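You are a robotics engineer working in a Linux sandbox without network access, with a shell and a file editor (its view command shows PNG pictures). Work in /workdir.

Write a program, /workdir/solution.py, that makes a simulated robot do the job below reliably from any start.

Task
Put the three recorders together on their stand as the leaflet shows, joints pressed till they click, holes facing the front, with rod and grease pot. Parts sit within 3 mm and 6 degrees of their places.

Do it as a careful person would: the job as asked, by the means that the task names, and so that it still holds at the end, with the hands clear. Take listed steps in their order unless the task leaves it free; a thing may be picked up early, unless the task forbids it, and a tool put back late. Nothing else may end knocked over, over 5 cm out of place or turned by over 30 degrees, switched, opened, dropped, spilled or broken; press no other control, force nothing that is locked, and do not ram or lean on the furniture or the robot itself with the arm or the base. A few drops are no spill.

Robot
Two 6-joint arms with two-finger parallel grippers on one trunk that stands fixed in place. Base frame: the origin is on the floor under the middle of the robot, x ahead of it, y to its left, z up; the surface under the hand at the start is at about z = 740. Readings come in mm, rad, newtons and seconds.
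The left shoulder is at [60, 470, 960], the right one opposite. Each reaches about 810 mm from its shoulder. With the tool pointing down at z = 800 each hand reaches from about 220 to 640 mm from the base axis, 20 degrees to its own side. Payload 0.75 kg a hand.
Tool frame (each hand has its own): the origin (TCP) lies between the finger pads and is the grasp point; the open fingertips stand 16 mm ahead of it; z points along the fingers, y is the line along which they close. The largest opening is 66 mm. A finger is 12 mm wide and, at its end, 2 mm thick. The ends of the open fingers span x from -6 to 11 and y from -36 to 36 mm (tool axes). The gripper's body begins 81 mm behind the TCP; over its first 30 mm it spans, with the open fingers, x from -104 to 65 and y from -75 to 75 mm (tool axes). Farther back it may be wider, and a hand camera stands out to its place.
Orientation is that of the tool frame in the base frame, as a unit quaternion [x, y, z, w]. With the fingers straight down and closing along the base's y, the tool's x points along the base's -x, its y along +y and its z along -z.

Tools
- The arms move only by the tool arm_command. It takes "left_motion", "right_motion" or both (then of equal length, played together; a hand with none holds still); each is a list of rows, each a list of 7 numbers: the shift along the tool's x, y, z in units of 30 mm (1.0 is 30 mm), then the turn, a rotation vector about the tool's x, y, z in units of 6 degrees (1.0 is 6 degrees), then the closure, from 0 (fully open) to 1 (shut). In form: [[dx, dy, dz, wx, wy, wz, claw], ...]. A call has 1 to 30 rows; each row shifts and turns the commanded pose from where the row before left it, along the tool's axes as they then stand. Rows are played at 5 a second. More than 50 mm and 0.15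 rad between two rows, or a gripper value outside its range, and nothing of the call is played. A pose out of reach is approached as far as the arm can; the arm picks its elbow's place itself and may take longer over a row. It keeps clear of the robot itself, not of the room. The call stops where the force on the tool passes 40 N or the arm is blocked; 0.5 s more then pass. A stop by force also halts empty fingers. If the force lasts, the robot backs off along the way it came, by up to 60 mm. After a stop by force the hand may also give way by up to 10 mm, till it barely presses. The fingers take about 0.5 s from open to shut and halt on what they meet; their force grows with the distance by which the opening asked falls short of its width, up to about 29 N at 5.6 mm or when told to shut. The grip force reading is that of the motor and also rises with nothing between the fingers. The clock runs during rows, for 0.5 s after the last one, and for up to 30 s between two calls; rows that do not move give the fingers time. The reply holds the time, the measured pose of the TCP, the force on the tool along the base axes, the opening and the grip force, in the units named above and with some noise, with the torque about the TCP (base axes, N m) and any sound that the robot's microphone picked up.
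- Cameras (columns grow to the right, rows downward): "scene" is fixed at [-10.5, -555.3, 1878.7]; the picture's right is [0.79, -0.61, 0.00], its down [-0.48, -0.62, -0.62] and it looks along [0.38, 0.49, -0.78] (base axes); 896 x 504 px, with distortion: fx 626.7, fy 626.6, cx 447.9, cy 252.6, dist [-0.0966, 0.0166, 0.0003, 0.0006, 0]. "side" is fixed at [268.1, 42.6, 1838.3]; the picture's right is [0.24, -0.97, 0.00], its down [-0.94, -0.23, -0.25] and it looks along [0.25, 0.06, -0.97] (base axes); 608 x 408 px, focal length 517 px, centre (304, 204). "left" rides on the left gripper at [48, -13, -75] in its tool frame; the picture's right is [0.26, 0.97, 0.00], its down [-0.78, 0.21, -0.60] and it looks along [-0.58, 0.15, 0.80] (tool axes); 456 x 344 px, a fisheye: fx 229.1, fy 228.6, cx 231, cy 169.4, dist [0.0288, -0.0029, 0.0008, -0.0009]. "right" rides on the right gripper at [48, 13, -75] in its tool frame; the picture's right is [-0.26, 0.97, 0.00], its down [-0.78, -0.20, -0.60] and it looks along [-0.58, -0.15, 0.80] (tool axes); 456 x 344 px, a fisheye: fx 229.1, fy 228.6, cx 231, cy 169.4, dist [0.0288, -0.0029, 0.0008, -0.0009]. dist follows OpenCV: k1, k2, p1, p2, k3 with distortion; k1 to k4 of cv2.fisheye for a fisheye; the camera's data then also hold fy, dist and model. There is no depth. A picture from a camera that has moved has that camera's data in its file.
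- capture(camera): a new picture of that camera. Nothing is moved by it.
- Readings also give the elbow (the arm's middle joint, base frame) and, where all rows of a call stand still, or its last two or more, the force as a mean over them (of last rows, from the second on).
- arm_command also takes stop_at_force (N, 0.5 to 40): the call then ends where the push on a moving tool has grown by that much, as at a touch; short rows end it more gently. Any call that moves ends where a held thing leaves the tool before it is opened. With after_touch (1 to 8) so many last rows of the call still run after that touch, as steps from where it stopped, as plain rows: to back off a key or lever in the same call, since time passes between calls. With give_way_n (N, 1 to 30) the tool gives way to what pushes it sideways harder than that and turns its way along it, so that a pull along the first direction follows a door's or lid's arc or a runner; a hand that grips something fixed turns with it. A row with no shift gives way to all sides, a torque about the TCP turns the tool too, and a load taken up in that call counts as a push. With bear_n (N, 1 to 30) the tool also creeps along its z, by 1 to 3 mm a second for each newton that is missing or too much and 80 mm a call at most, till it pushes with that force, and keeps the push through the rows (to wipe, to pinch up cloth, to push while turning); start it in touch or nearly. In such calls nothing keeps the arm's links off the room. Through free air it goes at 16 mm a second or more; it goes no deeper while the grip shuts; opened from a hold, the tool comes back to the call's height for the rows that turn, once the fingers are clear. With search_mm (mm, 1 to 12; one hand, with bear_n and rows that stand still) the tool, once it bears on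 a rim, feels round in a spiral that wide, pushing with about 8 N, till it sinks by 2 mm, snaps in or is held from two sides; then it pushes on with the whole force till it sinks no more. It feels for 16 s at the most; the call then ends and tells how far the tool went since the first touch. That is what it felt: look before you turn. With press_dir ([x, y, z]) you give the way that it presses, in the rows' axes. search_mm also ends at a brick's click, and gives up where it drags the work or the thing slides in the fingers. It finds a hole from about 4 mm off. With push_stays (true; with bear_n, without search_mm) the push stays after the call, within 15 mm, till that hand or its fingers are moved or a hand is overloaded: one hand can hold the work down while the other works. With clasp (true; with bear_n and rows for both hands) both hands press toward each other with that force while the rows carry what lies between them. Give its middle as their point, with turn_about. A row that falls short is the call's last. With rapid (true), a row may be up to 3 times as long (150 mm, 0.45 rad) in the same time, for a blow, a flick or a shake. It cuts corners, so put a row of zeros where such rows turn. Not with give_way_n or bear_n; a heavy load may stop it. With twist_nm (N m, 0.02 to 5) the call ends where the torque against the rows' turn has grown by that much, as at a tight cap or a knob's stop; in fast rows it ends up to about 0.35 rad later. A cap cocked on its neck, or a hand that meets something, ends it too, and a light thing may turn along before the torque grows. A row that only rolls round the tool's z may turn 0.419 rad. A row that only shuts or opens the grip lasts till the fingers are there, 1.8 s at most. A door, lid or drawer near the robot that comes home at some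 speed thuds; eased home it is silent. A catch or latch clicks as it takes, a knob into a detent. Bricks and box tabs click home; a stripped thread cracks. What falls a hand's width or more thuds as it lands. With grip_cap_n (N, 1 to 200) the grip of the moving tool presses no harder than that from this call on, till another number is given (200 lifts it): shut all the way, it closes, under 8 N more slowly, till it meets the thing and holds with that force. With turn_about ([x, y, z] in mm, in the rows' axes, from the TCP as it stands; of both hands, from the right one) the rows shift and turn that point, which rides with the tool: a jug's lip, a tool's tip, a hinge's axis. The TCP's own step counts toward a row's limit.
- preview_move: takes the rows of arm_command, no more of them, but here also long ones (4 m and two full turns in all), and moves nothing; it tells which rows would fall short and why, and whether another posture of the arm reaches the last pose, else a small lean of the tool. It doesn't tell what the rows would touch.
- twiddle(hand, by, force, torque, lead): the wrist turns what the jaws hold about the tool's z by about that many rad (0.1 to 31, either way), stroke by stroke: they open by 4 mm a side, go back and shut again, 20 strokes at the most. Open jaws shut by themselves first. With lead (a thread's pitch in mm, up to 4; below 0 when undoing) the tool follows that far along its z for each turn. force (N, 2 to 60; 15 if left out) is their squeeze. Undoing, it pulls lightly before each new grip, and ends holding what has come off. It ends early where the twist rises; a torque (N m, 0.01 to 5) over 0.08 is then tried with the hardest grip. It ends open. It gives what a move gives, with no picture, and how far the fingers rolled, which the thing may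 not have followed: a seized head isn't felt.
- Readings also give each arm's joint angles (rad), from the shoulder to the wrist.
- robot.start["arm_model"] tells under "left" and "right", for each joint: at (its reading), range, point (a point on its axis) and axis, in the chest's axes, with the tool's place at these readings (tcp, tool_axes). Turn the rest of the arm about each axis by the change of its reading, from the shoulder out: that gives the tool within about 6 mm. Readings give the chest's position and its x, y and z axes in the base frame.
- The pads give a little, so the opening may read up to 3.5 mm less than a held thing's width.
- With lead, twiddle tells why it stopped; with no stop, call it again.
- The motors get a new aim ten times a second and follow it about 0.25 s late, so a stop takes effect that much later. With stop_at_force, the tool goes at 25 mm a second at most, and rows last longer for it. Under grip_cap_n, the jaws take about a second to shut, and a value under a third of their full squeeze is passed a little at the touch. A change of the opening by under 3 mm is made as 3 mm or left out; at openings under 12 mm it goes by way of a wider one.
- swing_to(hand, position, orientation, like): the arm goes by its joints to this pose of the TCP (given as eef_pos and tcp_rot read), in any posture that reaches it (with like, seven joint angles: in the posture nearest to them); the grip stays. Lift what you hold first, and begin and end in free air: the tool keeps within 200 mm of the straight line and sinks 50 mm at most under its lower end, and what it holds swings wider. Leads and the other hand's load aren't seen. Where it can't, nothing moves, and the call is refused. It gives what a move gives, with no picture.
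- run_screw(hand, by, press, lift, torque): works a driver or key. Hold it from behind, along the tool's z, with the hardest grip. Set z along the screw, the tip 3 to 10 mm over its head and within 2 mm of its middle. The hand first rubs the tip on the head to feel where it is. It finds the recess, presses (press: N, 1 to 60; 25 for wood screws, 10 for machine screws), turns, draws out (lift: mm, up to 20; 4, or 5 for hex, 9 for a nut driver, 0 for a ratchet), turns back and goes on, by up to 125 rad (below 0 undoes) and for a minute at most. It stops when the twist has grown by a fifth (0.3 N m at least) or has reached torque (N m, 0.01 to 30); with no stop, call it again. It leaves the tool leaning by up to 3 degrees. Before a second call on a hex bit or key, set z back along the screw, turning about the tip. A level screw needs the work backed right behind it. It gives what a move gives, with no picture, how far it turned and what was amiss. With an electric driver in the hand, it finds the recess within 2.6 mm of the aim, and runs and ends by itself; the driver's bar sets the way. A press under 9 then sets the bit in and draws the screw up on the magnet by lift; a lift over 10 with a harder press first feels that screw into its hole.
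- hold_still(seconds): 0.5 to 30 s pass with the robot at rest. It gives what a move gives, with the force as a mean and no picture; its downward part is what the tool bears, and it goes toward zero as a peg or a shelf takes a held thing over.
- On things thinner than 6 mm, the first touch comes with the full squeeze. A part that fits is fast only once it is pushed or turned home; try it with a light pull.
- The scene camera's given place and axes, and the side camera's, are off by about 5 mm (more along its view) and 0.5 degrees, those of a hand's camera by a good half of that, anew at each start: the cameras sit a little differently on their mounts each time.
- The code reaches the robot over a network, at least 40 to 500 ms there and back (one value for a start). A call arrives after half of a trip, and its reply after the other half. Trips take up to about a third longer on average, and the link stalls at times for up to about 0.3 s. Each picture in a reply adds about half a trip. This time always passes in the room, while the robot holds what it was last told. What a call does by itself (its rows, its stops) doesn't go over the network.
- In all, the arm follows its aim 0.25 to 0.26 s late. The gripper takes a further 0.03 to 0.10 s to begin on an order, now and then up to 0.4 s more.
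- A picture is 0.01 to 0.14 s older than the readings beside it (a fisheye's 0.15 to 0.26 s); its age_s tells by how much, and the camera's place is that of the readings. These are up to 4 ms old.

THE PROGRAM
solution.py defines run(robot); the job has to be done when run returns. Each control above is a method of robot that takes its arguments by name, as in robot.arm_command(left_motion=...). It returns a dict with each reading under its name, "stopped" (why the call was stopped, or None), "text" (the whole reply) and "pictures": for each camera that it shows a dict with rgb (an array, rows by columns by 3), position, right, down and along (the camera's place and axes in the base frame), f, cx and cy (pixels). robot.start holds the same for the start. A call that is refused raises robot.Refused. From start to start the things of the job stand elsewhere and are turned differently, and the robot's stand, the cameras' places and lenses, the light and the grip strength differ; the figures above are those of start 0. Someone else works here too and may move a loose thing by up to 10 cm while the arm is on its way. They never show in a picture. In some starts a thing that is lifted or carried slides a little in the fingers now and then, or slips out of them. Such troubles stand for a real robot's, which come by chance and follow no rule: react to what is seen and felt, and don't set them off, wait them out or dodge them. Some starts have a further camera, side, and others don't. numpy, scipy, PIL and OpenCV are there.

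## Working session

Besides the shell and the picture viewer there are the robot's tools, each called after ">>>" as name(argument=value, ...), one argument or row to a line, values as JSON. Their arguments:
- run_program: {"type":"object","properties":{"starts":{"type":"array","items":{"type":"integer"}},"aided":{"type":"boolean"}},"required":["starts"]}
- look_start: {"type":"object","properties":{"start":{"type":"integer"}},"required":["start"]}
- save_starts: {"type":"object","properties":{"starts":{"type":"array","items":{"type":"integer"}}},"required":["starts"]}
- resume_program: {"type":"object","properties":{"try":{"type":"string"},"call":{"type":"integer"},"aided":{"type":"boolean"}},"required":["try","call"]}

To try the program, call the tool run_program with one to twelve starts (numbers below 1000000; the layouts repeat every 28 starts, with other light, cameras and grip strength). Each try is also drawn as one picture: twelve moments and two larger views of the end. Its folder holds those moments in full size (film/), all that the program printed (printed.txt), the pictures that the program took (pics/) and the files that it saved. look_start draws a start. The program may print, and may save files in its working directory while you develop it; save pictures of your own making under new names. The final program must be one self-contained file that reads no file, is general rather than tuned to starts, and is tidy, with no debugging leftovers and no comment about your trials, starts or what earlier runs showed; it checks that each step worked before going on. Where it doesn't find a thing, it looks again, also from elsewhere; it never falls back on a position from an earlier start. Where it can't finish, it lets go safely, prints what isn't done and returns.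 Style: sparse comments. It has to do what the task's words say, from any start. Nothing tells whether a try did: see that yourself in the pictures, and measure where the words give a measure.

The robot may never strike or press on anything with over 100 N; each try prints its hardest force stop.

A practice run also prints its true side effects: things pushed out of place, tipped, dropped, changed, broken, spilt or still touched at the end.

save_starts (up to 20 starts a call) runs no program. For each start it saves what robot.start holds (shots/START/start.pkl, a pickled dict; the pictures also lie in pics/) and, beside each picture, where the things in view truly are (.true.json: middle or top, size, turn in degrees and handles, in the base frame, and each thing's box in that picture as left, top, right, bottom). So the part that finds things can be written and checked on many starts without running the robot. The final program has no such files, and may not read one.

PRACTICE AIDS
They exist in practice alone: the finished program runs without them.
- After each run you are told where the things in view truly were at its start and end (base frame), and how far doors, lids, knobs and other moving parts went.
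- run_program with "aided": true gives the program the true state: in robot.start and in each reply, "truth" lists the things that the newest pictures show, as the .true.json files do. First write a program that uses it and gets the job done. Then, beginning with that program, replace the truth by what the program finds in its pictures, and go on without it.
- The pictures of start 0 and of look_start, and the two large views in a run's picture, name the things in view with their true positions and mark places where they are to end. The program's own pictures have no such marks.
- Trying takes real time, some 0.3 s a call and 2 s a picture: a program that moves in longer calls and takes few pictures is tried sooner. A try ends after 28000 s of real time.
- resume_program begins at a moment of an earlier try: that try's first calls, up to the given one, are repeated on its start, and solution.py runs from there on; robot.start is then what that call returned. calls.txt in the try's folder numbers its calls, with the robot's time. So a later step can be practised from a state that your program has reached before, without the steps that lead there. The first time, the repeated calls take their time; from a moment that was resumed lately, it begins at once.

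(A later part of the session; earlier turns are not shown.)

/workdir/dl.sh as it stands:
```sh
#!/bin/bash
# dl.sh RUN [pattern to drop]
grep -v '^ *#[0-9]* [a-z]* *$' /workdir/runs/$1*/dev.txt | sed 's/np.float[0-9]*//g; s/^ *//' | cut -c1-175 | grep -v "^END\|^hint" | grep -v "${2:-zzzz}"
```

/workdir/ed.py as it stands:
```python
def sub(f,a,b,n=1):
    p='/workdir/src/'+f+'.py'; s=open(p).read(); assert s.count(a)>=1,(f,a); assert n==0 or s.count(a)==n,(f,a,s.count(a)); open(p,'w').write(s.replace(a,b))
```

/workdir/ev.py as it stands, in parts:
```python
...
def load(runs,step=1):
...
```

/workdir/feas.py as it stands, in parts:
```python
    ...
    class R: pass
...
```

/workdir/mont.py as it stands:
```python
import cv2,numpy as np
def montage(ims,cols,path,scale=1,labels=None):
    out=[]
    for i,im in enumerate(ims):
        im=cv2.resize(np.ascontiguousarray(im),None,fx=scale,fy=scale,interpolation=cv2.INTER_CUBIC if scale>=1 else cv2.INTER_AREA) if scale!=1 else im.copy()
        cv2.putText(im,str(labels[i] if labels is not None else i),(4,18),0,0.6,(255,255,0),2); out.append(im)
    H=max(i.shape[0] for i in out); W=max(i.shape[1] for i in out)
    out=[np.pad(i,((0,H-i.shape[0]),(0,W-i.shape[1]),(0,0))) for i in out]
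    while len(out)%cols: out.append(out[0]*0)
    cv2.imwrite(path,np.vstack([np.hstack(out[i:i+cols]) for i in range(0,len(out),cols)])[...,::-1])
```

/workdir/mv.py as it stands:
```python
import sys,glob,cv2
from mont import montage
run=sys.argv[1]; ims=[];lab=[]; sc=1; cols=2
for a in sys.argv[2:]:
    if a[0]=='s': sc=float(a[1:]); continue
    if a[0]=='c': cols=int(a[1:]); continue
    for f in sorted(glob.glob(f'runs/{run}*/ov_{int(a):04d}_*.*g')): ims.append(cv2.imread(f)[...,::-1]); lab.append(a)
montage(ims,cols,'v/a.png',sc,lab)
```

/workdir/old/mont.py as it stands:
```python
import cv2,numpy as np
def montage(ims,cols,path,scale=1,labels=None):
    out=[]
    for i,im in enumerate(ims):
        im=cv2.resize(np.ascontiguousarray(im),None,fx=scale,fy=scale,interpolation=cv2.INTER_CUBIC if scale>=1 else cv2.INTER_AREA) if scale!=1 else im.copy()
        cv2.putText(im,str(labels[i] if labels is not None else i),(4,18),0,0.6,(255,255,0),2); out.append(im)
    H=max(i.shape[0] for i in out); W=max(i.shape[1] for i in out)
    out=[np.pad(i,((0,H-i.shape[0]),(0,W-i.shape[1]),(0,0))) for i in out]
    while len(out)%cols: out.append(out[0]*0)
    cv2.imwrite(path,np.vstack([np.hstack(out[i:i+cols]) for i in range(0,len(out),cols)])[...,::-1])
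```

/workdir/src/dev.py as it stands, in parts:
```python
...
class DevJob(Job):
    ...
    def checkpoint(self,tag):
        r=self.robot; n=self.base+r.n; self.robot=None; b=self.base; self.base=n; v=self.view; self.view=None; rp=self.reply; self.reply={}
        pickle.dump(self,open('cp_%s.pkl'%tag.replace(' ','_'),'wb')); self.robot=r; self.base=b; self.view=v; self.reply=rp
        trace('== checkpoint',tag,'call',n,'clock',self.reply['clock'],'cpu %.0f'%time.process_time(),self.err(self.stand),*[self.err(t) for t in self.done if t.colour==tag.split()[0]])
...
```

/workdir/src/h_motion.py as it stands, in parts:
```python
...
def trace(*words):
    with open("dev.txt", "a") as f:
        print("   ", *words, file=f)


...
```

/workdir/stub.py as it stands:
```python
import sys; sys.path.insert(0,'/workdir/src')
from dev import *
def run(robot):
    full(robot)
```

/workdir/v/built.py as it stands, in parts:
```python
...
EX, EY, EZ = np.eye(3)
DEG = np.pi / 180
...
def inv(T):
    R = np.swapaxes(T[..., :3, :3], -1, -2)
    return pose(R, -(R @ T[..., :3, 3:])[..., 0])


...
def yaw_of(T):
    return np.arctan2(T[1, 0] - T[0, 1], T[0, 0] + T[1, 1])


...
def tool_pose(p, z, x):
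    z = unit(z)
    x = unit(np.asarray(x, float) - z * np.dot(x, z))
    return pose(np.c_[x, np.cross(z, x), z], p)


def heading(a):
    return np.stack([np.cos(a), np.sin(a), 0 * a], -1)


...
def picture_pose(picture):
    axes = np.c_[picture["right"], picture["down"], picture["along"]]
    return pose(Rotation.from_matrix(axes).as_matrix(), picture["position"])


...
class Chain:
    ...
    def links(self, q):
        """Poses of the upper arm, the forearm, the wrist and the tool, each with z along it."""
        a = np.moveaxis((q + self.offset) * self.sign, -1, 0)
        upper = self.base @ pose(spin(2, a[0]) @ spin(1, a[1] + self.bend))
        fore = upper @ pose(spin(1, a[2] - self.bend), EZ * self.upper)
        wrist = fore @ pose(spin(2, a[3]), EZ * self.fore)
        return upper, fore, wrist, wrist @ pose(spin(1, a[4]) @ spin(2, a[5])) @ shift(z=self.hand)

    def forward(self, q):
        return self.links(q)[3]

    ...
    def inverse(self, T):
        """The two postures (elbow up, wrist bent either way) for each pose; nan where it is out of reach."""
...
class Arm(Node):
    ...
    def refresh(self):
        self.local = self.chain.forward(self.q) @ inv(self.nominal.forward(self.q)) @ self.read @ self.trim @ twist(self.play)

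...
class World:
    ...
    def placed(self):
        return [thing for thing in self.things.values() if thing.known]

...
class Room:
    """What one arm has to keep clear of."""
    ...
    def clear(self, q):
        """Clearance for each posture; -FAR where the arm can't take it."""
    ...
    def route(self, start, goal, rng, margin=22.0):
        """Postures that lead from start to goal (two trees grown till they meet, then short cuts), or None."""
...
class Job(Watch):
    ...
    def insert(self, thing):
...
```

View /workdir/v/a.png

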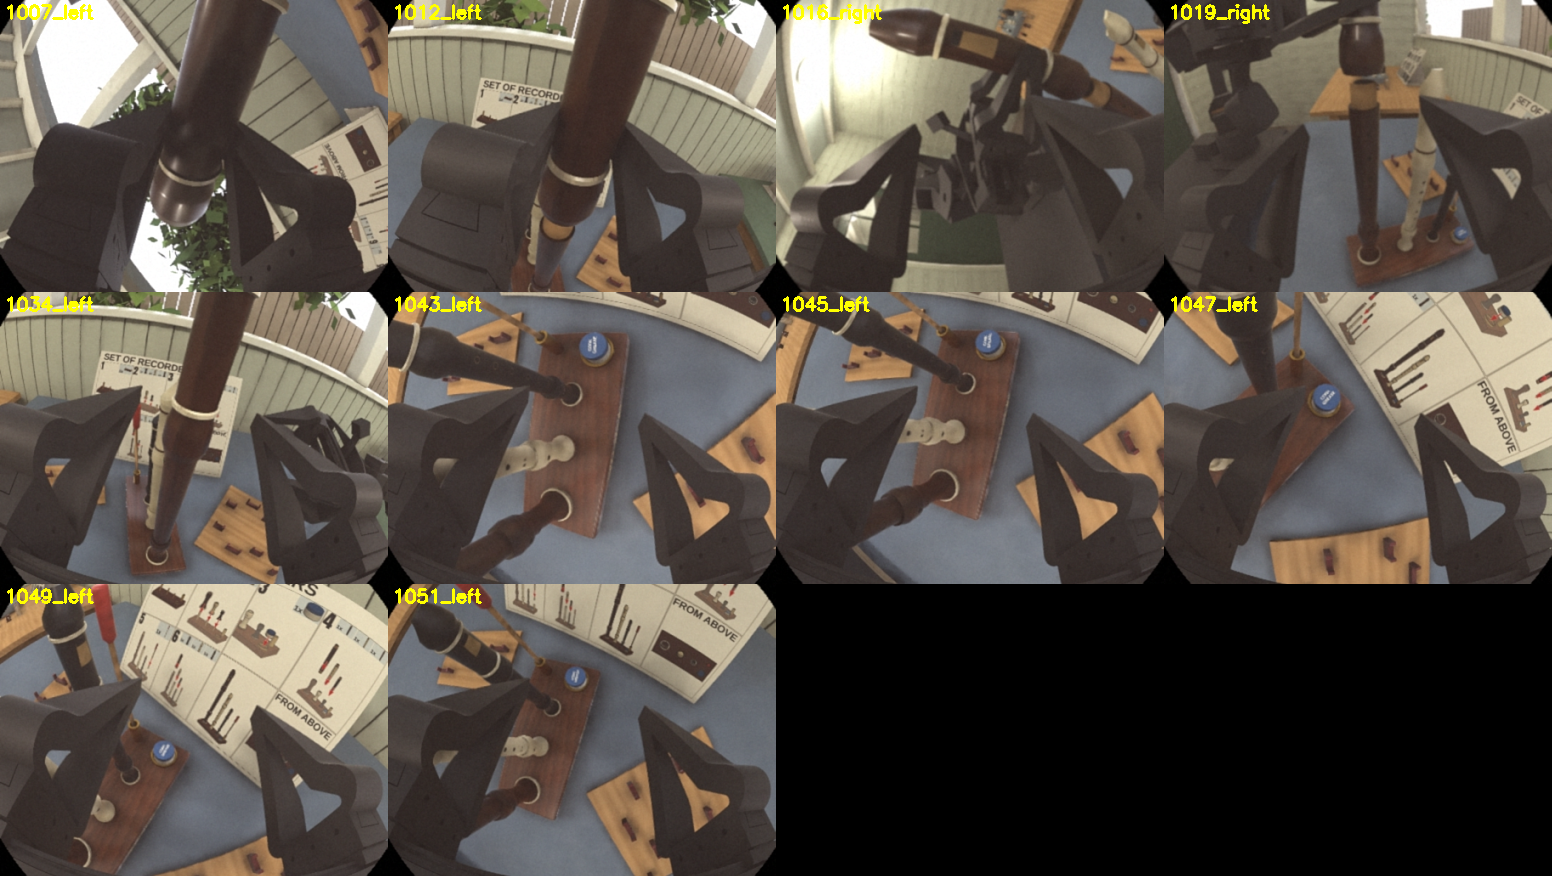

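```bash
cd /workdir && export OMP_NUM_THREADS=1 OPENBLAS_NUM_THREADS=1 && ls runs/021_start4/*.pkl runs/020_start4/*.pkl; cat sim.py; cat > st.py <<'EOF'
import sys,json; sys.path.insert(0,'src')
from dev import *
J=pickle.load(open('runs/021_start4/cp_brown_head.pkl','rb')); W=J.world; L,R=W.arms['left'],W.arms['right']
print('stand',W.things['stand'].middle,yaw_of(W.things['stand'].pose)/DEG,[(t.name,np.round(t.middle)) for t in W.placed() if t.kind in('head','rod','leaflet')])
def post(arm,n):
    j=json.load(open(f'runs/029_start60/pics/{n}_{arm.name}.json')); return arm.nominal.inverse(picture_pose(j)@inv(W.mounts[arm.name]))
side=-1; R.q=R.nominal.inverse(tool_pose((190, side * 250, 1090), -EZ, -heading(-side * 0.9)))[0]; R.read=R.nominal.forward(R.q); R.refresh(); L.gap=R.gap=66
park=L.nominal.inverse(tool_pose((190, 250, 1090), -EZ, -heading(-0.9)))[0]
if __name__=='__main__':
  room=Room(W,L)
  for n in (1034,1043,1045,1047,1049,1051):
    for q in post(L,n):
        c=room.clear(q[None])[0]
        if c>-30:
            _,fore,wrist,tool=L.chain.links(q)
            t0=time.time(); p=[room.route(q,park,np.random.default_rng(s)) is not None for s in range(2)]
            print(n,np.round(q,2),'clear %.0f'%c,'elbow',np.round(fore[:3,3]),'wrist',np.round(wrist[:3,3]),'tcp',np.round(tool[:3,3]),p,'%.1f s'%(time.time()-t0))
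EOF
python3 st.py
```

```text
runs/020_start4/cp_black_foot.pkl
runs/020_start4/cp_black_middle.pkl
runs/020_start4/cp_brown_foot.pkl
runs/020_start4/cp_brown_middle.pkl
runs/020_start4/cp_cream_foot.pkl
runs/020_start4/cp_cream_middle.pkl
runs/020_start4/cp_pot.pkl
runs/020_start4/cp_rod.pkl
runs/020_start4/cp_survey.pkl
runs/020_start4/log.pkl
runs/020_start4/looks.pkl
runs/021_start4/cp_black_foot.pkl
runs/021_start4/cp_black_head.pkl
runs/021_start4/cp_black_middle.pkl
runs/021_start4/cp_brown_foot.pkl
runs/021_start4/cp_brown_head.pkl
runs/021_start4/cp_brown_middle.pkl
runs/021_start4/cp_cream_foot.pkl
runs/021_start4/cp_cream_head.pkl
runs/021_start4/cp_cream_middle.pkl
runs/021_start4/cp_pot.pkl
runs/021_start4/cp_rod.pkl
runs/021_start4/cp_survey.pkl
runs/021_start4/log.pkl
runs/021_start4/looks.pkl
"""Kinematic dry run of the planning on saved layouts."""
from feas import *
import h_motion,i_plan,j_watch
out=[]
def note(*w): out.append(' '.join(str(x) for x in w))
for m in (k_job,j_watch,h_motion): m.trace=note
k_job.print=j_watch.print=lambda *w: note('!!',*w)
class Sim(Job):
    focus=None; between=None
    def put_q(self,arm,q):
        arm.q=np.array(q); arm.read=arm.nominal.forward(arm.q); arm.refresh()
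    def follow(self,arm,path,pace=1): self.put_q(arm,path[-1]); self.moves+=1
    def play(self,arm,postures,swing=False): self.put_q(arm,postures[-1])
    def bear(self,arm,T,more): pass
    def relax(self,arm): pass
    def press(self,arm,T,give,rim=0): self.glide(arm,T); self.heard.append('snap'); return 20
    def grip(self,arm,gap): arm.gap=gap if gap else self.between; arm.closure=1-gap/66
    def close_in(self,arm,thing,grasps,k,before):
        self.between=girth(thing,grasps.height[k])-3; super().close_in(arm,thing,grasps,k,before)
    def hold(self,arm,thing):
        super().hold(arm,thing); r=self.noise
        thing.local=twist(r.normal(size=6)*spread((1.3,0,1.3),(0,1.5,0)))@thing.local@turn(2,r.normal()*6*DEG*(thing.kind in JOINED))
    def look(self,camera):
        if self.focus and out[-1].startswith('face') and float(out[-1].split("'")[1])<(0.65 if self.focus=='black foot' else 0.3): self.focus=None
        t=camera in HANDS and self.arms[camera].load
        if t and t.kind in JOINED and not self.focus:
            px=match_marks(View(camera,self.robot.start['pictures'][camera]),self.world.cameras[camera].pose,self.world.scene(camera),t)[1]
            if px[87:94].min()>150: self.focus=t.name; out.append('own'); self.look(camera); self.focus=None; return
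        self.looks+=1; P=self.world.P; keep={t.at.stop-1:P[t.at.stop-1,t.at.stop-1] for t in self.things.values() if t.colour in SIZES and t.name!=self.focus}
        if self.focus:
            t=self.things[self.focus]
            if t.within(self.stand): keep={k:v for k,v in keep.items() if not any(p.at.stop-1==k and t.within(p) for p in self.things.values())}
        P[:]=np.eye(len(P))*1e-9
        for k,v in keep.items(): P[k,k]=v
        return set(self.things.values())
    def face_round(self,v): pass
    def seated(self,thing,home):
        if thing.kind in JOINED and self.roll_doubt(thing)>2*DEG: note('!! BLIND',thing.name)
        super().seated(thing,home)
    def checkpoint(self,name): note('==',name)
def dry(s,seedno=0):
    J0,T=layout(s); J=Sim(J0.robot); J.world=J0.world; J.things,J.arms,J.stand=J0.things,J0.arms,J0.stand
    J.rng=np.random.default_rng(seedno); J.noise=np.random.default_rng(seedno+100); J.moves=J.looks=0
    for a in J.arms.values(): a.trim=np.eye(4); J.put_q(a,a.q)
    if seedno: J.stand.local=J.stand.local@flat(*J.noise.normal(0,(3,3,0,DEG)))
    out.clear(); t0=time.process_time()
    try:
        for a in J.arms.values(): J.park(a)
        J.assemble()
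    except Trouble as e: note('!!',e)
    J.withdraw(); J.report()
    open('v/sim_%d.txt'%s,'w').write('\n'.join(out)+'\n')
    takes=[];cur=0
    for l in out:
        if l.startswith('took'): cur+=1
        if l.startswith('=='): takes.append(cur); cur=0
    print(s,'yaw %4.0f'%(yaw_of(J.stand.pose)/DEG),''.join(map(str,takes)),cur,'shows',sum(l.startswith('show') for l in out),'looks',J.looks,'cpu %.0f'%(time.process_time()-t0),[l[3:] for l in out if l.startswith('!!') and 'All three' not in l][:6],flush=True)
if __name__=='__main__':
    for a in sys.argv[1:]: dry(*map(int,a.split(':')))
stand [550.92 219.2  782.97] 13.461487172214403 [('leaflet', array([825., 241., 873.])), ('rod', array([643., 272., 876.])), ('brown head', array([ 465.,  197., 1148.])), ('cream head', array([ 536.,  215., 1028.])), ('black head', array([595., 230., 962.]))]
1034 [ 1.05 -0.07  2.14 -1.79  1.11 -1.13] clear 23 elbow [  95.  432. 1263.] wrist [ 222.  202. 1118.] tcp [ 421.  199. 1114.] [True, True] 0.7 s
1034 [ 1.05 -0.07  2.14  1.35 -1.11  2.01] clear 24 elbow [  95.  432. 1263.] wrist [ 222.  202. 1118.] tcp [ 421.  198. 1114.] [True, True] 0.6 s
1043 [ 0.74  1.05  0.59 -0.64  1.55 -2.43] clear 15 elbow [ 287.  268. 1056.] wrist [ 505.   63. 1034.] tcp [585. 159. 878.] [True, True] 0.5 s
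1043 [ 0.74  1.05  0.59  2.5  -1.55  0.71] clear 16 elbow [ 287.  268. 1056.] wrist [ 505.   63. 1034.] tcp [585. 158. 878.] [True, True] 0.6 s
1045 [ 0.78  1.04  0.55 -0.67  1.63 -2.38] clear 23 elbow [ 278.  260. 1059.] wrist [ 488.   46. 1052.] tcp [568. 147. 900.] [True, True] 0.4 s
1045 [ 0.78  1.04  0.55  2.48 -1.63  0.77] clear 24 elbow [ 278.  260. 1059.] wrist [ 488.   46. 1052.] tcp [569. 147. 900.] [True, True] 0.1 s
1047 [ 0.73  1.01  0.71 -0.85  1.35 -1.48] clear 14 elbow [ 286.  273. 1068.] wrist [ 503.   71. 1021.] tcp [622. 166. 892.] [True, True] 0.5 s
1047 [ 0.73  1.01  0.71  2.3  -1.35  1.66] clear 14 elbow [ 286.  273. 1068.] wrist [ 503.   71. 1021.] tcp [622. 165. 892.] [True, True] 0.6 s
1049 [ 0.81  1.05  0.63 -1.2   1.46 -1.72] clear 30 elbow [ 272.  253. 1057.] wrist [ 473.   34. 1021.] tcp [620. 151. 954.] [True, True] 0.5 s
1049 [ 0.81  1.05  0.63  1.94 -1.46  1.42] clear 30 elbow [ 272.  253. 1057.] wrist [ 473.   34. 1021.] tcp [621. 150. 954.] [True, True] 0.1 s
1051 [ 0.76  0.99  0.48 -0.69  1.56 -2.26] clear 25 elbow [ 278.  268. 1075.] wrist [ 490.   58. 1104.] tcp [595. 141. 956.] [True, True] 1.0 s
1051 [ 0.76  0.99  0.48  2.45 -1.56  0.88] clear 25 elbow [ 278.  268. 1075.] wrist [ 490.   58. 1104.] tcp [596. 140. 956.] [True, True] 0.1 s
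```

```bash
cd /workdir && export OMP_NUM_THREADS=1 OPENBLAS_NUM_THREADS=1 && grep -c "no clear way" runs/029_start60/printed.txt; python3 - <<'EOF'
from ed import sub
sub('dev','''    drops={}; shows=(); weak=()
''','''    drops={}; shows=(); weak=(); noways=0
    def travel(self,arm,goal,path=None):
        try: super().travel(arm,goal,path); self.noways=0
        except NoWay:
            self.noways+=1; self.goal=goal; trace('NOWAY',arm.name,np.round(arm.q,2),np.round(goal,2),Room(self.world,arm).clear(np.array([arm.q,goal])))
            self.checkpoint('noway%d'%(self.base+self.robot.n))
            if self.noways>14: raise RuntimeError('stuck')
            raise
''')
EOF
python3 - <<'EOF'
import pickle
s=pickle.load(open('/workdir/runs/021_start4/log.pkl','rb'))['start']; print(s['arm_model']['left']['range'])
EOF
cp stub.py solution.py
```

```text
110
[[-3.05433, 3.05433], [-1.81514, 1.22173], [0.0, 0.0], [0.03491, 3.10669], [-3.05433, 3.05433], [-1.8326, 2.19911], [-3.05433, 3.05433]]
```

>>> run_program(
  starts=[60],
  aided=true,
)

```text
start 60: the program ran to its end; ended at 1863 s after 981 calls; force stops 0; side effects: none; picture: runs/030_start60/film.png
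truly, at the start (base frame, mm): recorder stand middle [538.0, 221.0, 783.0], turned 14.0 degrees; brown foot joint middle [434.0, -240.0, 792.0], turned -77.0 degrees; cream foot joint middle [402.0, 479.0, 776.0], turned -149.0 degrees; black foot joint middle [601.0, -223.0, 767.0], turned 65.0 degrees; cleaning rod middle [490.0, -99.0, 772.0], turned -120.0 degrees; cork grease pot middle [531.0, 670.0, 750.0], turned -34.0 degrees; brown middle joint middle [546.0, -4.0, 772.0], turned -120.0 degrees; brown head joint middle [569.0, 516.0, 772.0], turned -71.0 degrees; cream middle joint middle [517.0, -52.0, 772.0], turned -120.0 degrees; cream head joint middle [613.0, 388.0, 772.0], turned -71.0 degrees; black middle joint middle [573.0, 44.0, 772.0], turned -120.0 degrees; black head joint middle [592.0, 450.0, 772.0], turned -71.0 degrees; long felted rest middle [536.0, -26.0, 756.0], turned -120.0 degrees; short felted rest middle [591.0, 452.0, 755.0], turned -71.0 degrees
truly, at the end (base frame, mm): recorder stand middle [537.0, 222.0, 783.0], turned 14.0 degrees; brown foot joint middle [452.0, 201.0, 816.0], turned 13.0 degrees; cream foot joint middle [522.0, 218.0, 800.0], turned 13.0 degrees; black foot joint middle [582.0, 232.0, 791.0], turned 6.0 degrees; cleaning rod middle [627.0, 273.0, 876.0], turned 42.0 degrees; cork grease pot middle [639.0, 221.0, 774.0], turned 25.0 degrees; brown middle joint middle [452.0, 201.0, 966.0], turned 14.0 degrees; brown head joint middle [453.0, 200.0, 1148.0], turned 13.0 degrees; cream middle joint middle [522.0, 218.0, 904.0], turned 14.0 degrees; cream head joint middle [522.0, 217.0, 1029.0], turned 15.0 degrees; black middle joint middle [582.0, 232.0, 869.0], turned 12.0 degrees; black head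 joint middle [582.0, 232.0, 964.0], turned 15.0 degrees
All three recorders, the rod and the pot are in place.
```

```bash
cd /workdir; ./dl.sh 030_start60 | grep -n "black\|checkpoint\|swivel\|turned\|!!\|SHORT\|travel\|STOP" | grep -v "^[0-9]*:#[0-9]* [a-z]* [a-z ]*:[0-9]*/0.[0-3]$" | cut -c1-170 | grep -v "locate\|recheck" | head -170
```

```text
20:== checkpoint survey call 41 clock 96.9 cpu 17 [stand [-9.6 -4.2 -0. ] tilt 0.0/0 yaw 13.3/14.0]
21:face black foot table ('0.27', 'right')
22:marks black foot px 0/274 at 174 like 0.00 odds 0.06
23:face black foot table ('0.28', 'right')
24:marks black foot px 0/226 at 0 like 0.00 odds 0.05
25:face black foot table ('0.34', 'right')
26:marks black foot px 212/240 at 64 like 0.64 odds 0.48
27:face black foot table ('0.34', 'right')
28:marks black foot px 82/133 at 104 like 0.67 odds 0.66
29:face black foot table ('0.09', 'right')
30:marks black foot px 52/75 at 108 like 0.21 odds 0.64
31:face black foot table ('0.10', 'right')
32:marks black foot px 62/97 at 110 like 0.06 odds 0.72
33:face black foot table ('0.09', 'right')
34:marks black foot px 73/105 at 98 like 0.46 odds 0.70
36:took black foot right h 47 tilt 75 gap 21.3 of 22.4
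37:#82 right black foot:74/0.8 [black foot [-1.7 -2.3 -1.2] tilt 0.5/0 yaw 106.0/65.0]
38:relay black foot direct inf over 2.1
39:#84 right black foot:74/0.8 [black foot [-0.7 -1.1  0.2] tilt 1.1/1 yaw -157.3/161.0]
41:took black foot left h 47 tilt 45 gap 20.5 of 22.4
42:#103 left black foot:61/0.7 [black foot [-1.1  0.5  2.1] tilt 0.5/0 yaw -157.0/162.0]
43:#106 left black foot:61/0.9 [black foot [ 0.4 -0.7  1. ] tilt 1.5/1 yaw 13.2/-28.0]
45:#111 right black foot:28/0.8 [black foot [ 0.3 -0.5 -0.6] tilt 0.1/1 yaw 13.6/-28.0]
52:face black foot stand ('0.62', 'left')
53:marks black foot px 176/187 at -42 like 0.66 odds 0.89
54:face black foot stand ('1.08', 'left')
55:marks black foot px 225/226 at -42 like 0.68 odds 1.00
57:face black foot stand ('1.17', 'left')
58:marks black foot px 233/240 at 0 like 0.74 odds 1.00
60:askew black [-41.54] 0.0 [(0.9)]
61:swivel black foot by 41.5 cost 3.0
64:took black foot left h 47 tilt 30 gap 19.2 of 22.4
65:turned 41.5
67:face black foot stand ('0.80', 'left')
68:marks black foot px 232/254 at 0 like 0.67 odds 1.00
70:askew black [-0.33] 0.0 [(1.2)]
71:== checkpoint black foot call 149 clock 321.3 cpu 45 [stand [-8.6 -5.1 -0. ] tilt 0.0/0 yaw 13.4/14.0] [black foot [-0.5 -0.8 -0.4] tilt 0.2/0 yaw 13.0/13.0]
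98:== checkpoint cream foot call 196 clock 407.1 cpu 53 [stand [-8.8 -4.8 -0. ] tilt 0.1/0 yaw 13.5/14.0] [cream foot [-0.8  0.4  0. ] tilt 0.1/0 yaw 13.4/12.0]
128:== checkpoint brown foot call 259 clock 513.3 cpu 68 [stand [-7.7 -6.1 -0. ] tilt 0.1/0 yaw 13.5/14.0] [brown foot [-1.2  0.2  0.4] tilt 0.1/0 yaw 13.6/13.0]
148:== checkpoint pot call 295 clock 568.5 cpu 72 [stand [-8.3 -6.3 -0. ] tilt 0.1/0 yaw 13.5/14.0] [pot [-0.5  0.8  0.2] tilt 0.1/0 yaw 58.8/25.0]
149:face black foot stand ('0.59', 'left')
150:marks black foot px 121/129 at 0 like 0.61 odds 0.93
151:face black foot stand ('0.89', 'left')
152:marks black foot px 179/193 at 0 like 0.72 odds 1.00
153:face black foot stand ('0.68', 'left')
154:marks black foot px 175/199 at 2 like 0.66 odds 1.00
155:askew black [0.15] 0.0 [(0.9)]
162:took black middle left h 49 tilt -30 gap 14.4 of 17.0
164:#314 left stand:53/0.0 leaflet:27/0.0 black middle:80/0.9 [black middle [ 0.3  0.4 -0.5] tilt 89.7/90 yaw -120.3/-121.0]
165:regrasp black middle direct inf over inf
166:#316 left black middle:85/0.9 [black middle [ 0.1 -0.2  0.6] tilt 81.4/83 yaw -147.6/-145.0]
167:#321 right black middle:97/0.9 [black middle [-0.4  0.4  0.2] tilt 82.4/83 yaw -147.1/-145.0]
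168:#324 right black middle:105/0.8 [black middle [-0.5  0.4 -0.3] tilt 82.6/83 yaw -147.1/-145.0]
169:took black middle right h 98 tilt 0 gap 14.6 of 18.4
170:#331 left black middle:80/0.9 [black middle [-0.1 -0.4 -0.2] tilt 82.4/83 yaw -146.9/-145.0]
171:#332 right black middle:94/0.7 [black middle [-0.6 -0.1 -0.6] tilt 82.3/83 yaw -146.6/-145.0]
172:regrasp black middle direct inf over 1.0
173:#337 right black middle:96/0.9 [black middle [-0.4  0.7 -0.2] tilt 81.6/82 yaw -46.0/-78.0]
174:#342 left black middle:57/0.9 [black middle [-0.1  0.2 -0.6] tilt 81.9/82 yaw -46.4/-78.0]
175:#345 left black middle:55/0.9 [black middle [-0.3  0.4  0.1] tilt 82.0/82 yaw -46.5/-78.0]
176:took black middle left h 49 tilt 0 gap 12.7 of 17.0
177:#352 right black middle:102/0.8 [black middle [ 0.3  0.1 -0.1] tilt 81.4/82 yaw -46.1/-77.0]
178:#353 left black middle:80/0.8 [black middle [ 0.5 -0.1 -0. ] tilt 81.3/82 yaw -45.9/-77.0]
179:#356 left black foot:24/0.2 black middle:100/0.9 [black middle [ 0.9 -0.1 -0.9] tilt 1.6/0 yaw 13.6/14.0]
180:face black middle held
181:show black middle 0.71 [ 11. -17.]
182:#361 left black middle:62/0.6 [black middle [ 0.1 -0.9 -0.1] tilt 62.8/63 yaw -23.5/-46.0]
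183:marks black middle px 441/603 at -2 like 0.45 odds 0.85
184:#362 right black middle:45/1.0 [black middle [-0.4  0.7  0. ] tilt 62.8/63 yaw -24.3/-46.0]
185:face black middle held ('0.97', 'right')
186:marks black middle px 302/336 at -6 like 0.75 odds 1.00
187:#364 right black middle:24/0.9 [black middle [0.3 0.9 0.1] tilt 62.6/63 yaw -29.4/-46.0]
188:#369 left black middle:103/0.9 [black middle [ 0.5  0.5 -1.4] tilt 0.3/1 yaw 8.6/14.0]
190:#372 right black middle:63/1.0 [black middle [ 1.   0.5 -0.8] tilt 0.7/1 yaw 13.7/19.0]
192:#374 right black middle:41/0.9 [black middle [ 0.5  0.6 -1. ] tilt 0.6/1 yaw 13.7/19.0]
194:#376 right black middle:53/1.0 [black middle [ 0.6  0.5 -1.2] tilt 0.4/1 yaw 13.7/19.0]
206:== checkpoint black middle call 393 clock 738.1 cpu 90 [stand [-8.2 -6.4 -0.1] tilt 0.1/0 yaw 13.5/14.0] [black foot [-0.1  0.6 -0.5] tilt 0.3/0 yaw 13.7/13.0] [black
240:== checkpoint cream middle call 456 clock 849.9 cpu 100 [stand [-8.2 -6.3 -0.1] tilt 0.1/0 yaw 13.4/14.0] [cream foot [-1.   0.1 -0.3] tilt 0.2/0 yaw 13.8/13.0] [crea
287:== checkpoint brown middle call 560 clock 1055.9 cpu 115 [stand [-7.9 -6.4 -0.1] tilt 0.1/0 yaw 13.5/14.0] [brown foot [-1.1  0.3  0.5] tilt 0.2/0 yaw 13.9/13.0] [bro
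317:== checkpoint rod call 624 clock 1156.9 cpu 123 [stand [-8.  -6.5 -0.1] tilt 0.1/0 yaw 13.5/14.0] [rod [ 0.3 -0.3  0.4] tilt 0.9/2 yaw 48.7/42.0]
318:face black middle stand ('0.30', 'left')
319:marks black middle px 375/452 at 8 like 0.66 odds 0.99
320:face black foot stand ('0.12', 'left')
321:askew black [6.95 7.87] 0.0 [(2.5), (1.0)]
323:took black head left h 46 tilt -15 gap 18.1 of 19.7
324:#640 left black head:156/0.8 [black head [-0.1  0.6  0.6] tilt 89.8/90 yaw -69.6/-71.0]
325:regrasp black head direct inf over inf
326:#645 left black head:175/0.7 [black head [-0.9  1.9 -0.6] tilt 59.0/59 yaw 175.4/-178.0]
327:#648 right black head:21/1.0 [black head [-1.9  1.3 -0.4] tilt 59.0/59 yaw 175.6/-178.0]
328:#651 right black head:26/1.0 [black head [-2.   2.1 -0.3] tilt 59.0/59 yaw 175.6/-178.0]
329:took black head right h 73 tilt 30 gap 19.4 of 22.8
330:#661 left black head:107/0.7 [black head [-1.3  1.9 -0.1] tilt 58.7/59 yaw 175.3/-178.0]
331:#662 right black head:37/0.9 [black head [-1.7  1.7  0. ] tilt 58.3/59 yaw 175.1/-178.0]
332:regrasp black head direct inf over 0.9
333:#667 right black head:84/0.8 [black head [0.9 1.3 0.8] tilt 87.3/88 yaw -20.5/-52.0]
334:#670 left black head:104/0.9 [black head [-0.3  1.1  0.9] tilt 87.5/88 yaw -20.7/-52.0]
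335:#672 left black head:115/0.9 [black head [-0.2  1.3  0.7] tilt 87.7/88 yaw -20.8/-52.0]
336:took black head left h 33 tilt 0 gap 16.0 of 19.4
337:#680 right black head:26/1.0 [black head [-0.4  0.4  1. ] tilt 88.9/88 yaw -20.2/-51.0]
338:#681 left black head:125/0.8 [black head [-0.6  1.   0.7] tilt 87.1/88 yaw -20.4/-51.0]
339:#686 left black head:137/0.8 [black head [-0.3  1.  -0.4] tilt 0.9/1 yaw 20.5/18.0]
340:face black head held ('0.23', 'right')
341:show black head 0.92 [15. -7.]
342:#691 left black head:86/0.9 [black head [-1.   1.5 -0.2] tilt 108.4/109 yaw 11.0/-112.0]
343:marks black head px 775/825 at -4 like 0.86 odds 1.00
344:#692 right black head:48/0.9 [black head [-0.8  1.1 -0.2] tilt 108.4/109 yaw 7.4/-112.0]
345:#698 left black head:137/0.8 [black head [ 0.6  1.  -1. ] tilt 1.2/1 yaw 16.5/17.0]
347:#701 right black head:52/1.0 [black head [-0.2  0.4 -1.1] tilt 0.5/1 yaw 21.0/22.0]
355:== checkpoint black head call 715 clock 1333.0 cpu 137 [stand [-7.7 -6.5 -0.1] tilt 0.1/0 yaw 13.5/14.0] [black foot [-0.3  0.7 -0.6] tilt 0.3/0 yaw 20.4/13.0] [black
390:== checkpoint cream head call 805 clock 1493.4 cpu 148 [stand [-8.4 -6.5 -0.1] tilt 0.1/0 yaw 13.4/14.0] [cream foot [-0.7  0.4 -0.4] tilt 0.2/0 yaw 14.2/13.0] [cream
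429:== checkpoint brown head call 893 clock 1644.8 cpu 163 [stand [-8.  -6.4 -0.1] tilt 0.1/0 yaw 13.5/14.0] [brown foot [-0.6  0.5  0.5] tilt 0.3/0 yaw 12.6/13.0] [brown
430:face black middle stand ('0.31', 'left')
432:marks black middle px 213/284 at -2 like 0.69 odds 0.99
434:face black foot stand ('0.27', 'left')
435:face black head stand ('0.27', 'left')
436:marks black head px 504/594 at 4 like 0.90 odds 1.00
437:face black head stand ('0.33', 'left')
438:marks black head px 625/708 at 0 like 0.92 odds 1.00
439:face black head stand ('0.22', 'left')
440:marks black head px 485/560 at 0 like 0.90 odds 1.00
441:askew black [5.69 6.65 8.35] 0.0 [(2.6), (1.1), (1.0)]
442:swivel black middle by -7.0 cost 0.4
443:took black middle left h 61 tilt 15 gap 13.7 of 17.3
444:turned -6.8
445:face black middle stand ('0.40', 'left')
446:MISS black middle 1
447:marks black middle px 273/304 at 2 like 0.30 odds 0.95
448:face black middle stand ('0.34', 'left')
449:marks black middle px 257/268 at 0 like 0.58 odds 1.00
450:face black middle stand ('0.32', 'left')
451:MISS black middle 2
452:marks black middle px 278/286 at 2 like 0.44 odds 0.23
453:face black foot stand ('0.31', 'left')
454:face black head stand ('0.35', 'left')
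455:marks black head px 687/810 at -4 like 0.89 odds 1.00
456:face black head stand ('0.49', 'left')
457:marks black head px 608/656 at 0 like 0.91 odds 1.00
458:face black head stand ('0.38', 'left')
459:marks black head px 644/694 at -2 like 0.89 odds 1.00
460:askew black [-0.76  0.14  1.83] 0.0 [(2.9), (1.7), (1.0)]
471:face black middle stand ('0.37', 'left')
472:marks black middle px 214/234 at 0 like 0.67 odds 1.00
473:face black foot stand ('0.24', 'left')
474:face black head stand ('0.44', 'left')
475:marks black head px 521/521 at 2 like 0.86 odds 1.00
476:face black head stand ('0.45', 'left')
477:marks black head px 603/642 at 0 like 0.92 odds 1.00
478:face black head stand ('0.42', 'left')
479:marks black head px 672/762 at 0 like 0.90 odds 1.00
480:askew black [-0.3   0.6   2.18] 0.0 [(2.5), (1.0), (1.0)]
491:!! All three recorders, the rod and the pot are in place.
```

```bash
cd /workdir && export OMP_NUM_THREADS=1 OPENBLAS_NUM_THREADS=1 && python3 mv.py 030_start60 362 364 s0.9 c2
```

```text
(no output)
```

View /workdir/v/a.png

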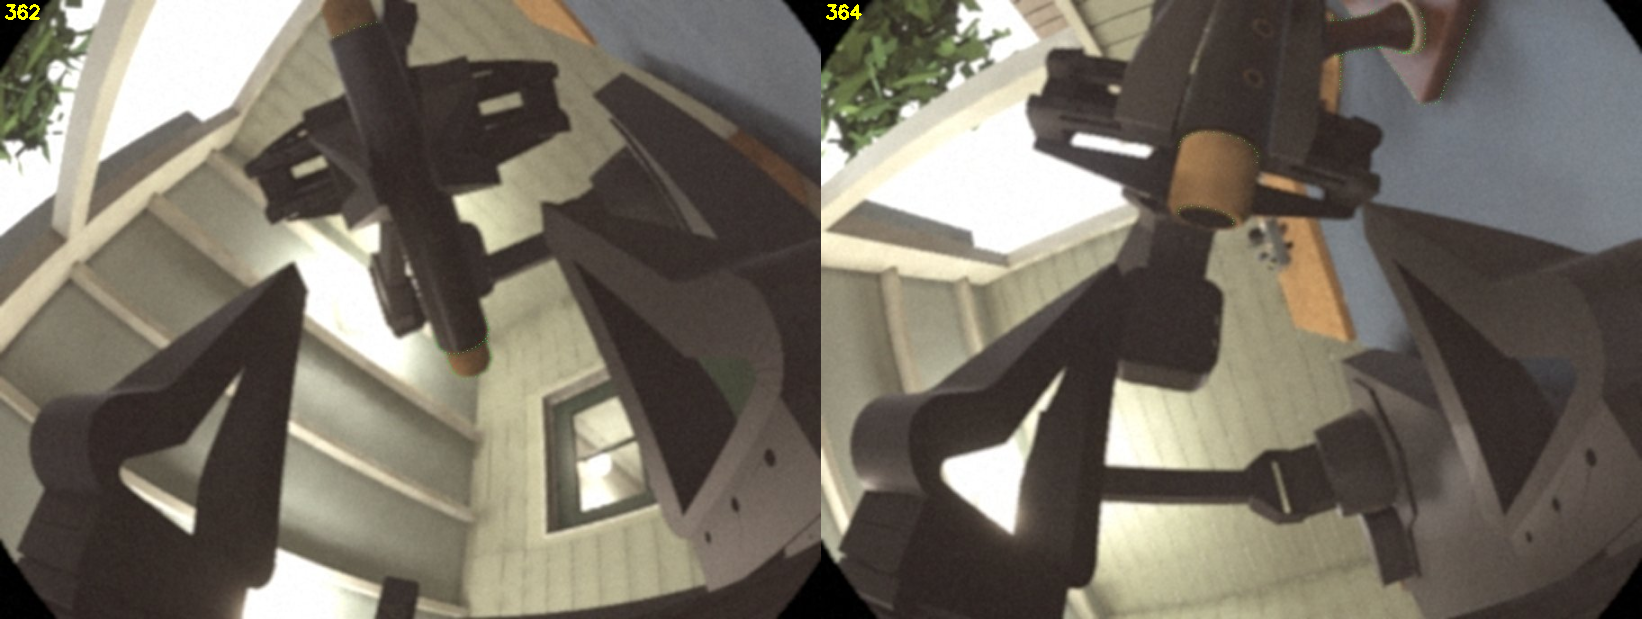

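```bash
cd /workdir; ls; wc -l src/*.py; md5sum solution.py old/final1/solution.py; ls runs | tail -30
```

```text
__pycache__
armfit.py
ba.pkl
ba.py
build.py
dl.sh
dump.py
ed.py
ev.py
feas.py
fr.py
hd.pkl
hd.py
hr.pkl
hr.py
hw.pkl
hw.py
hw2.py
hw3.py
hw4.py
mont.py
mv.py
o1.txt
o2.txt
off.py
old
pics
prof.py
pv.py
rel.py
rolls.py
runs
shapes.py
shots
sim.py
simall.sh
solution.py
src
st.py
start0
stub.py
sw.py
t.py
t2.py
t3.py
t4.py
t5.py
unw.py
v
yw.py
   148 src/a_geom.py
    75 src/b_kin.py
   267 src/c_solid.py
   135 src/d_parts.py
   128 src/dev.py
   265 src/e_world.py
   189 src/f_find.py
   135 src/g_room.py
   194 src/h_motion.py
   176 src/i_plan.py
   353 src/j_watch.py
   559 src/k_job.py
  2624 total
69f6fc3801e1fa9d450e30d5e2a7a964  solution.py
31a3d4b9805676ade58ca6b8e80b7c1b  old/final1/solution.py
020_start5
021_start12
021_start21
021_start4
022_start21
022_start8
023_start30
024_start30
024_start34
024_start45
025_start63
025_start66
025_start70
025_start75
026_start67
026_start71
026_start74
027_start65
027_start72
027_start76
027_start78
028_start79
028_start80
028_start81
028_start82
029_start57
029_start60
029_start69
029_start83
030_start60
```

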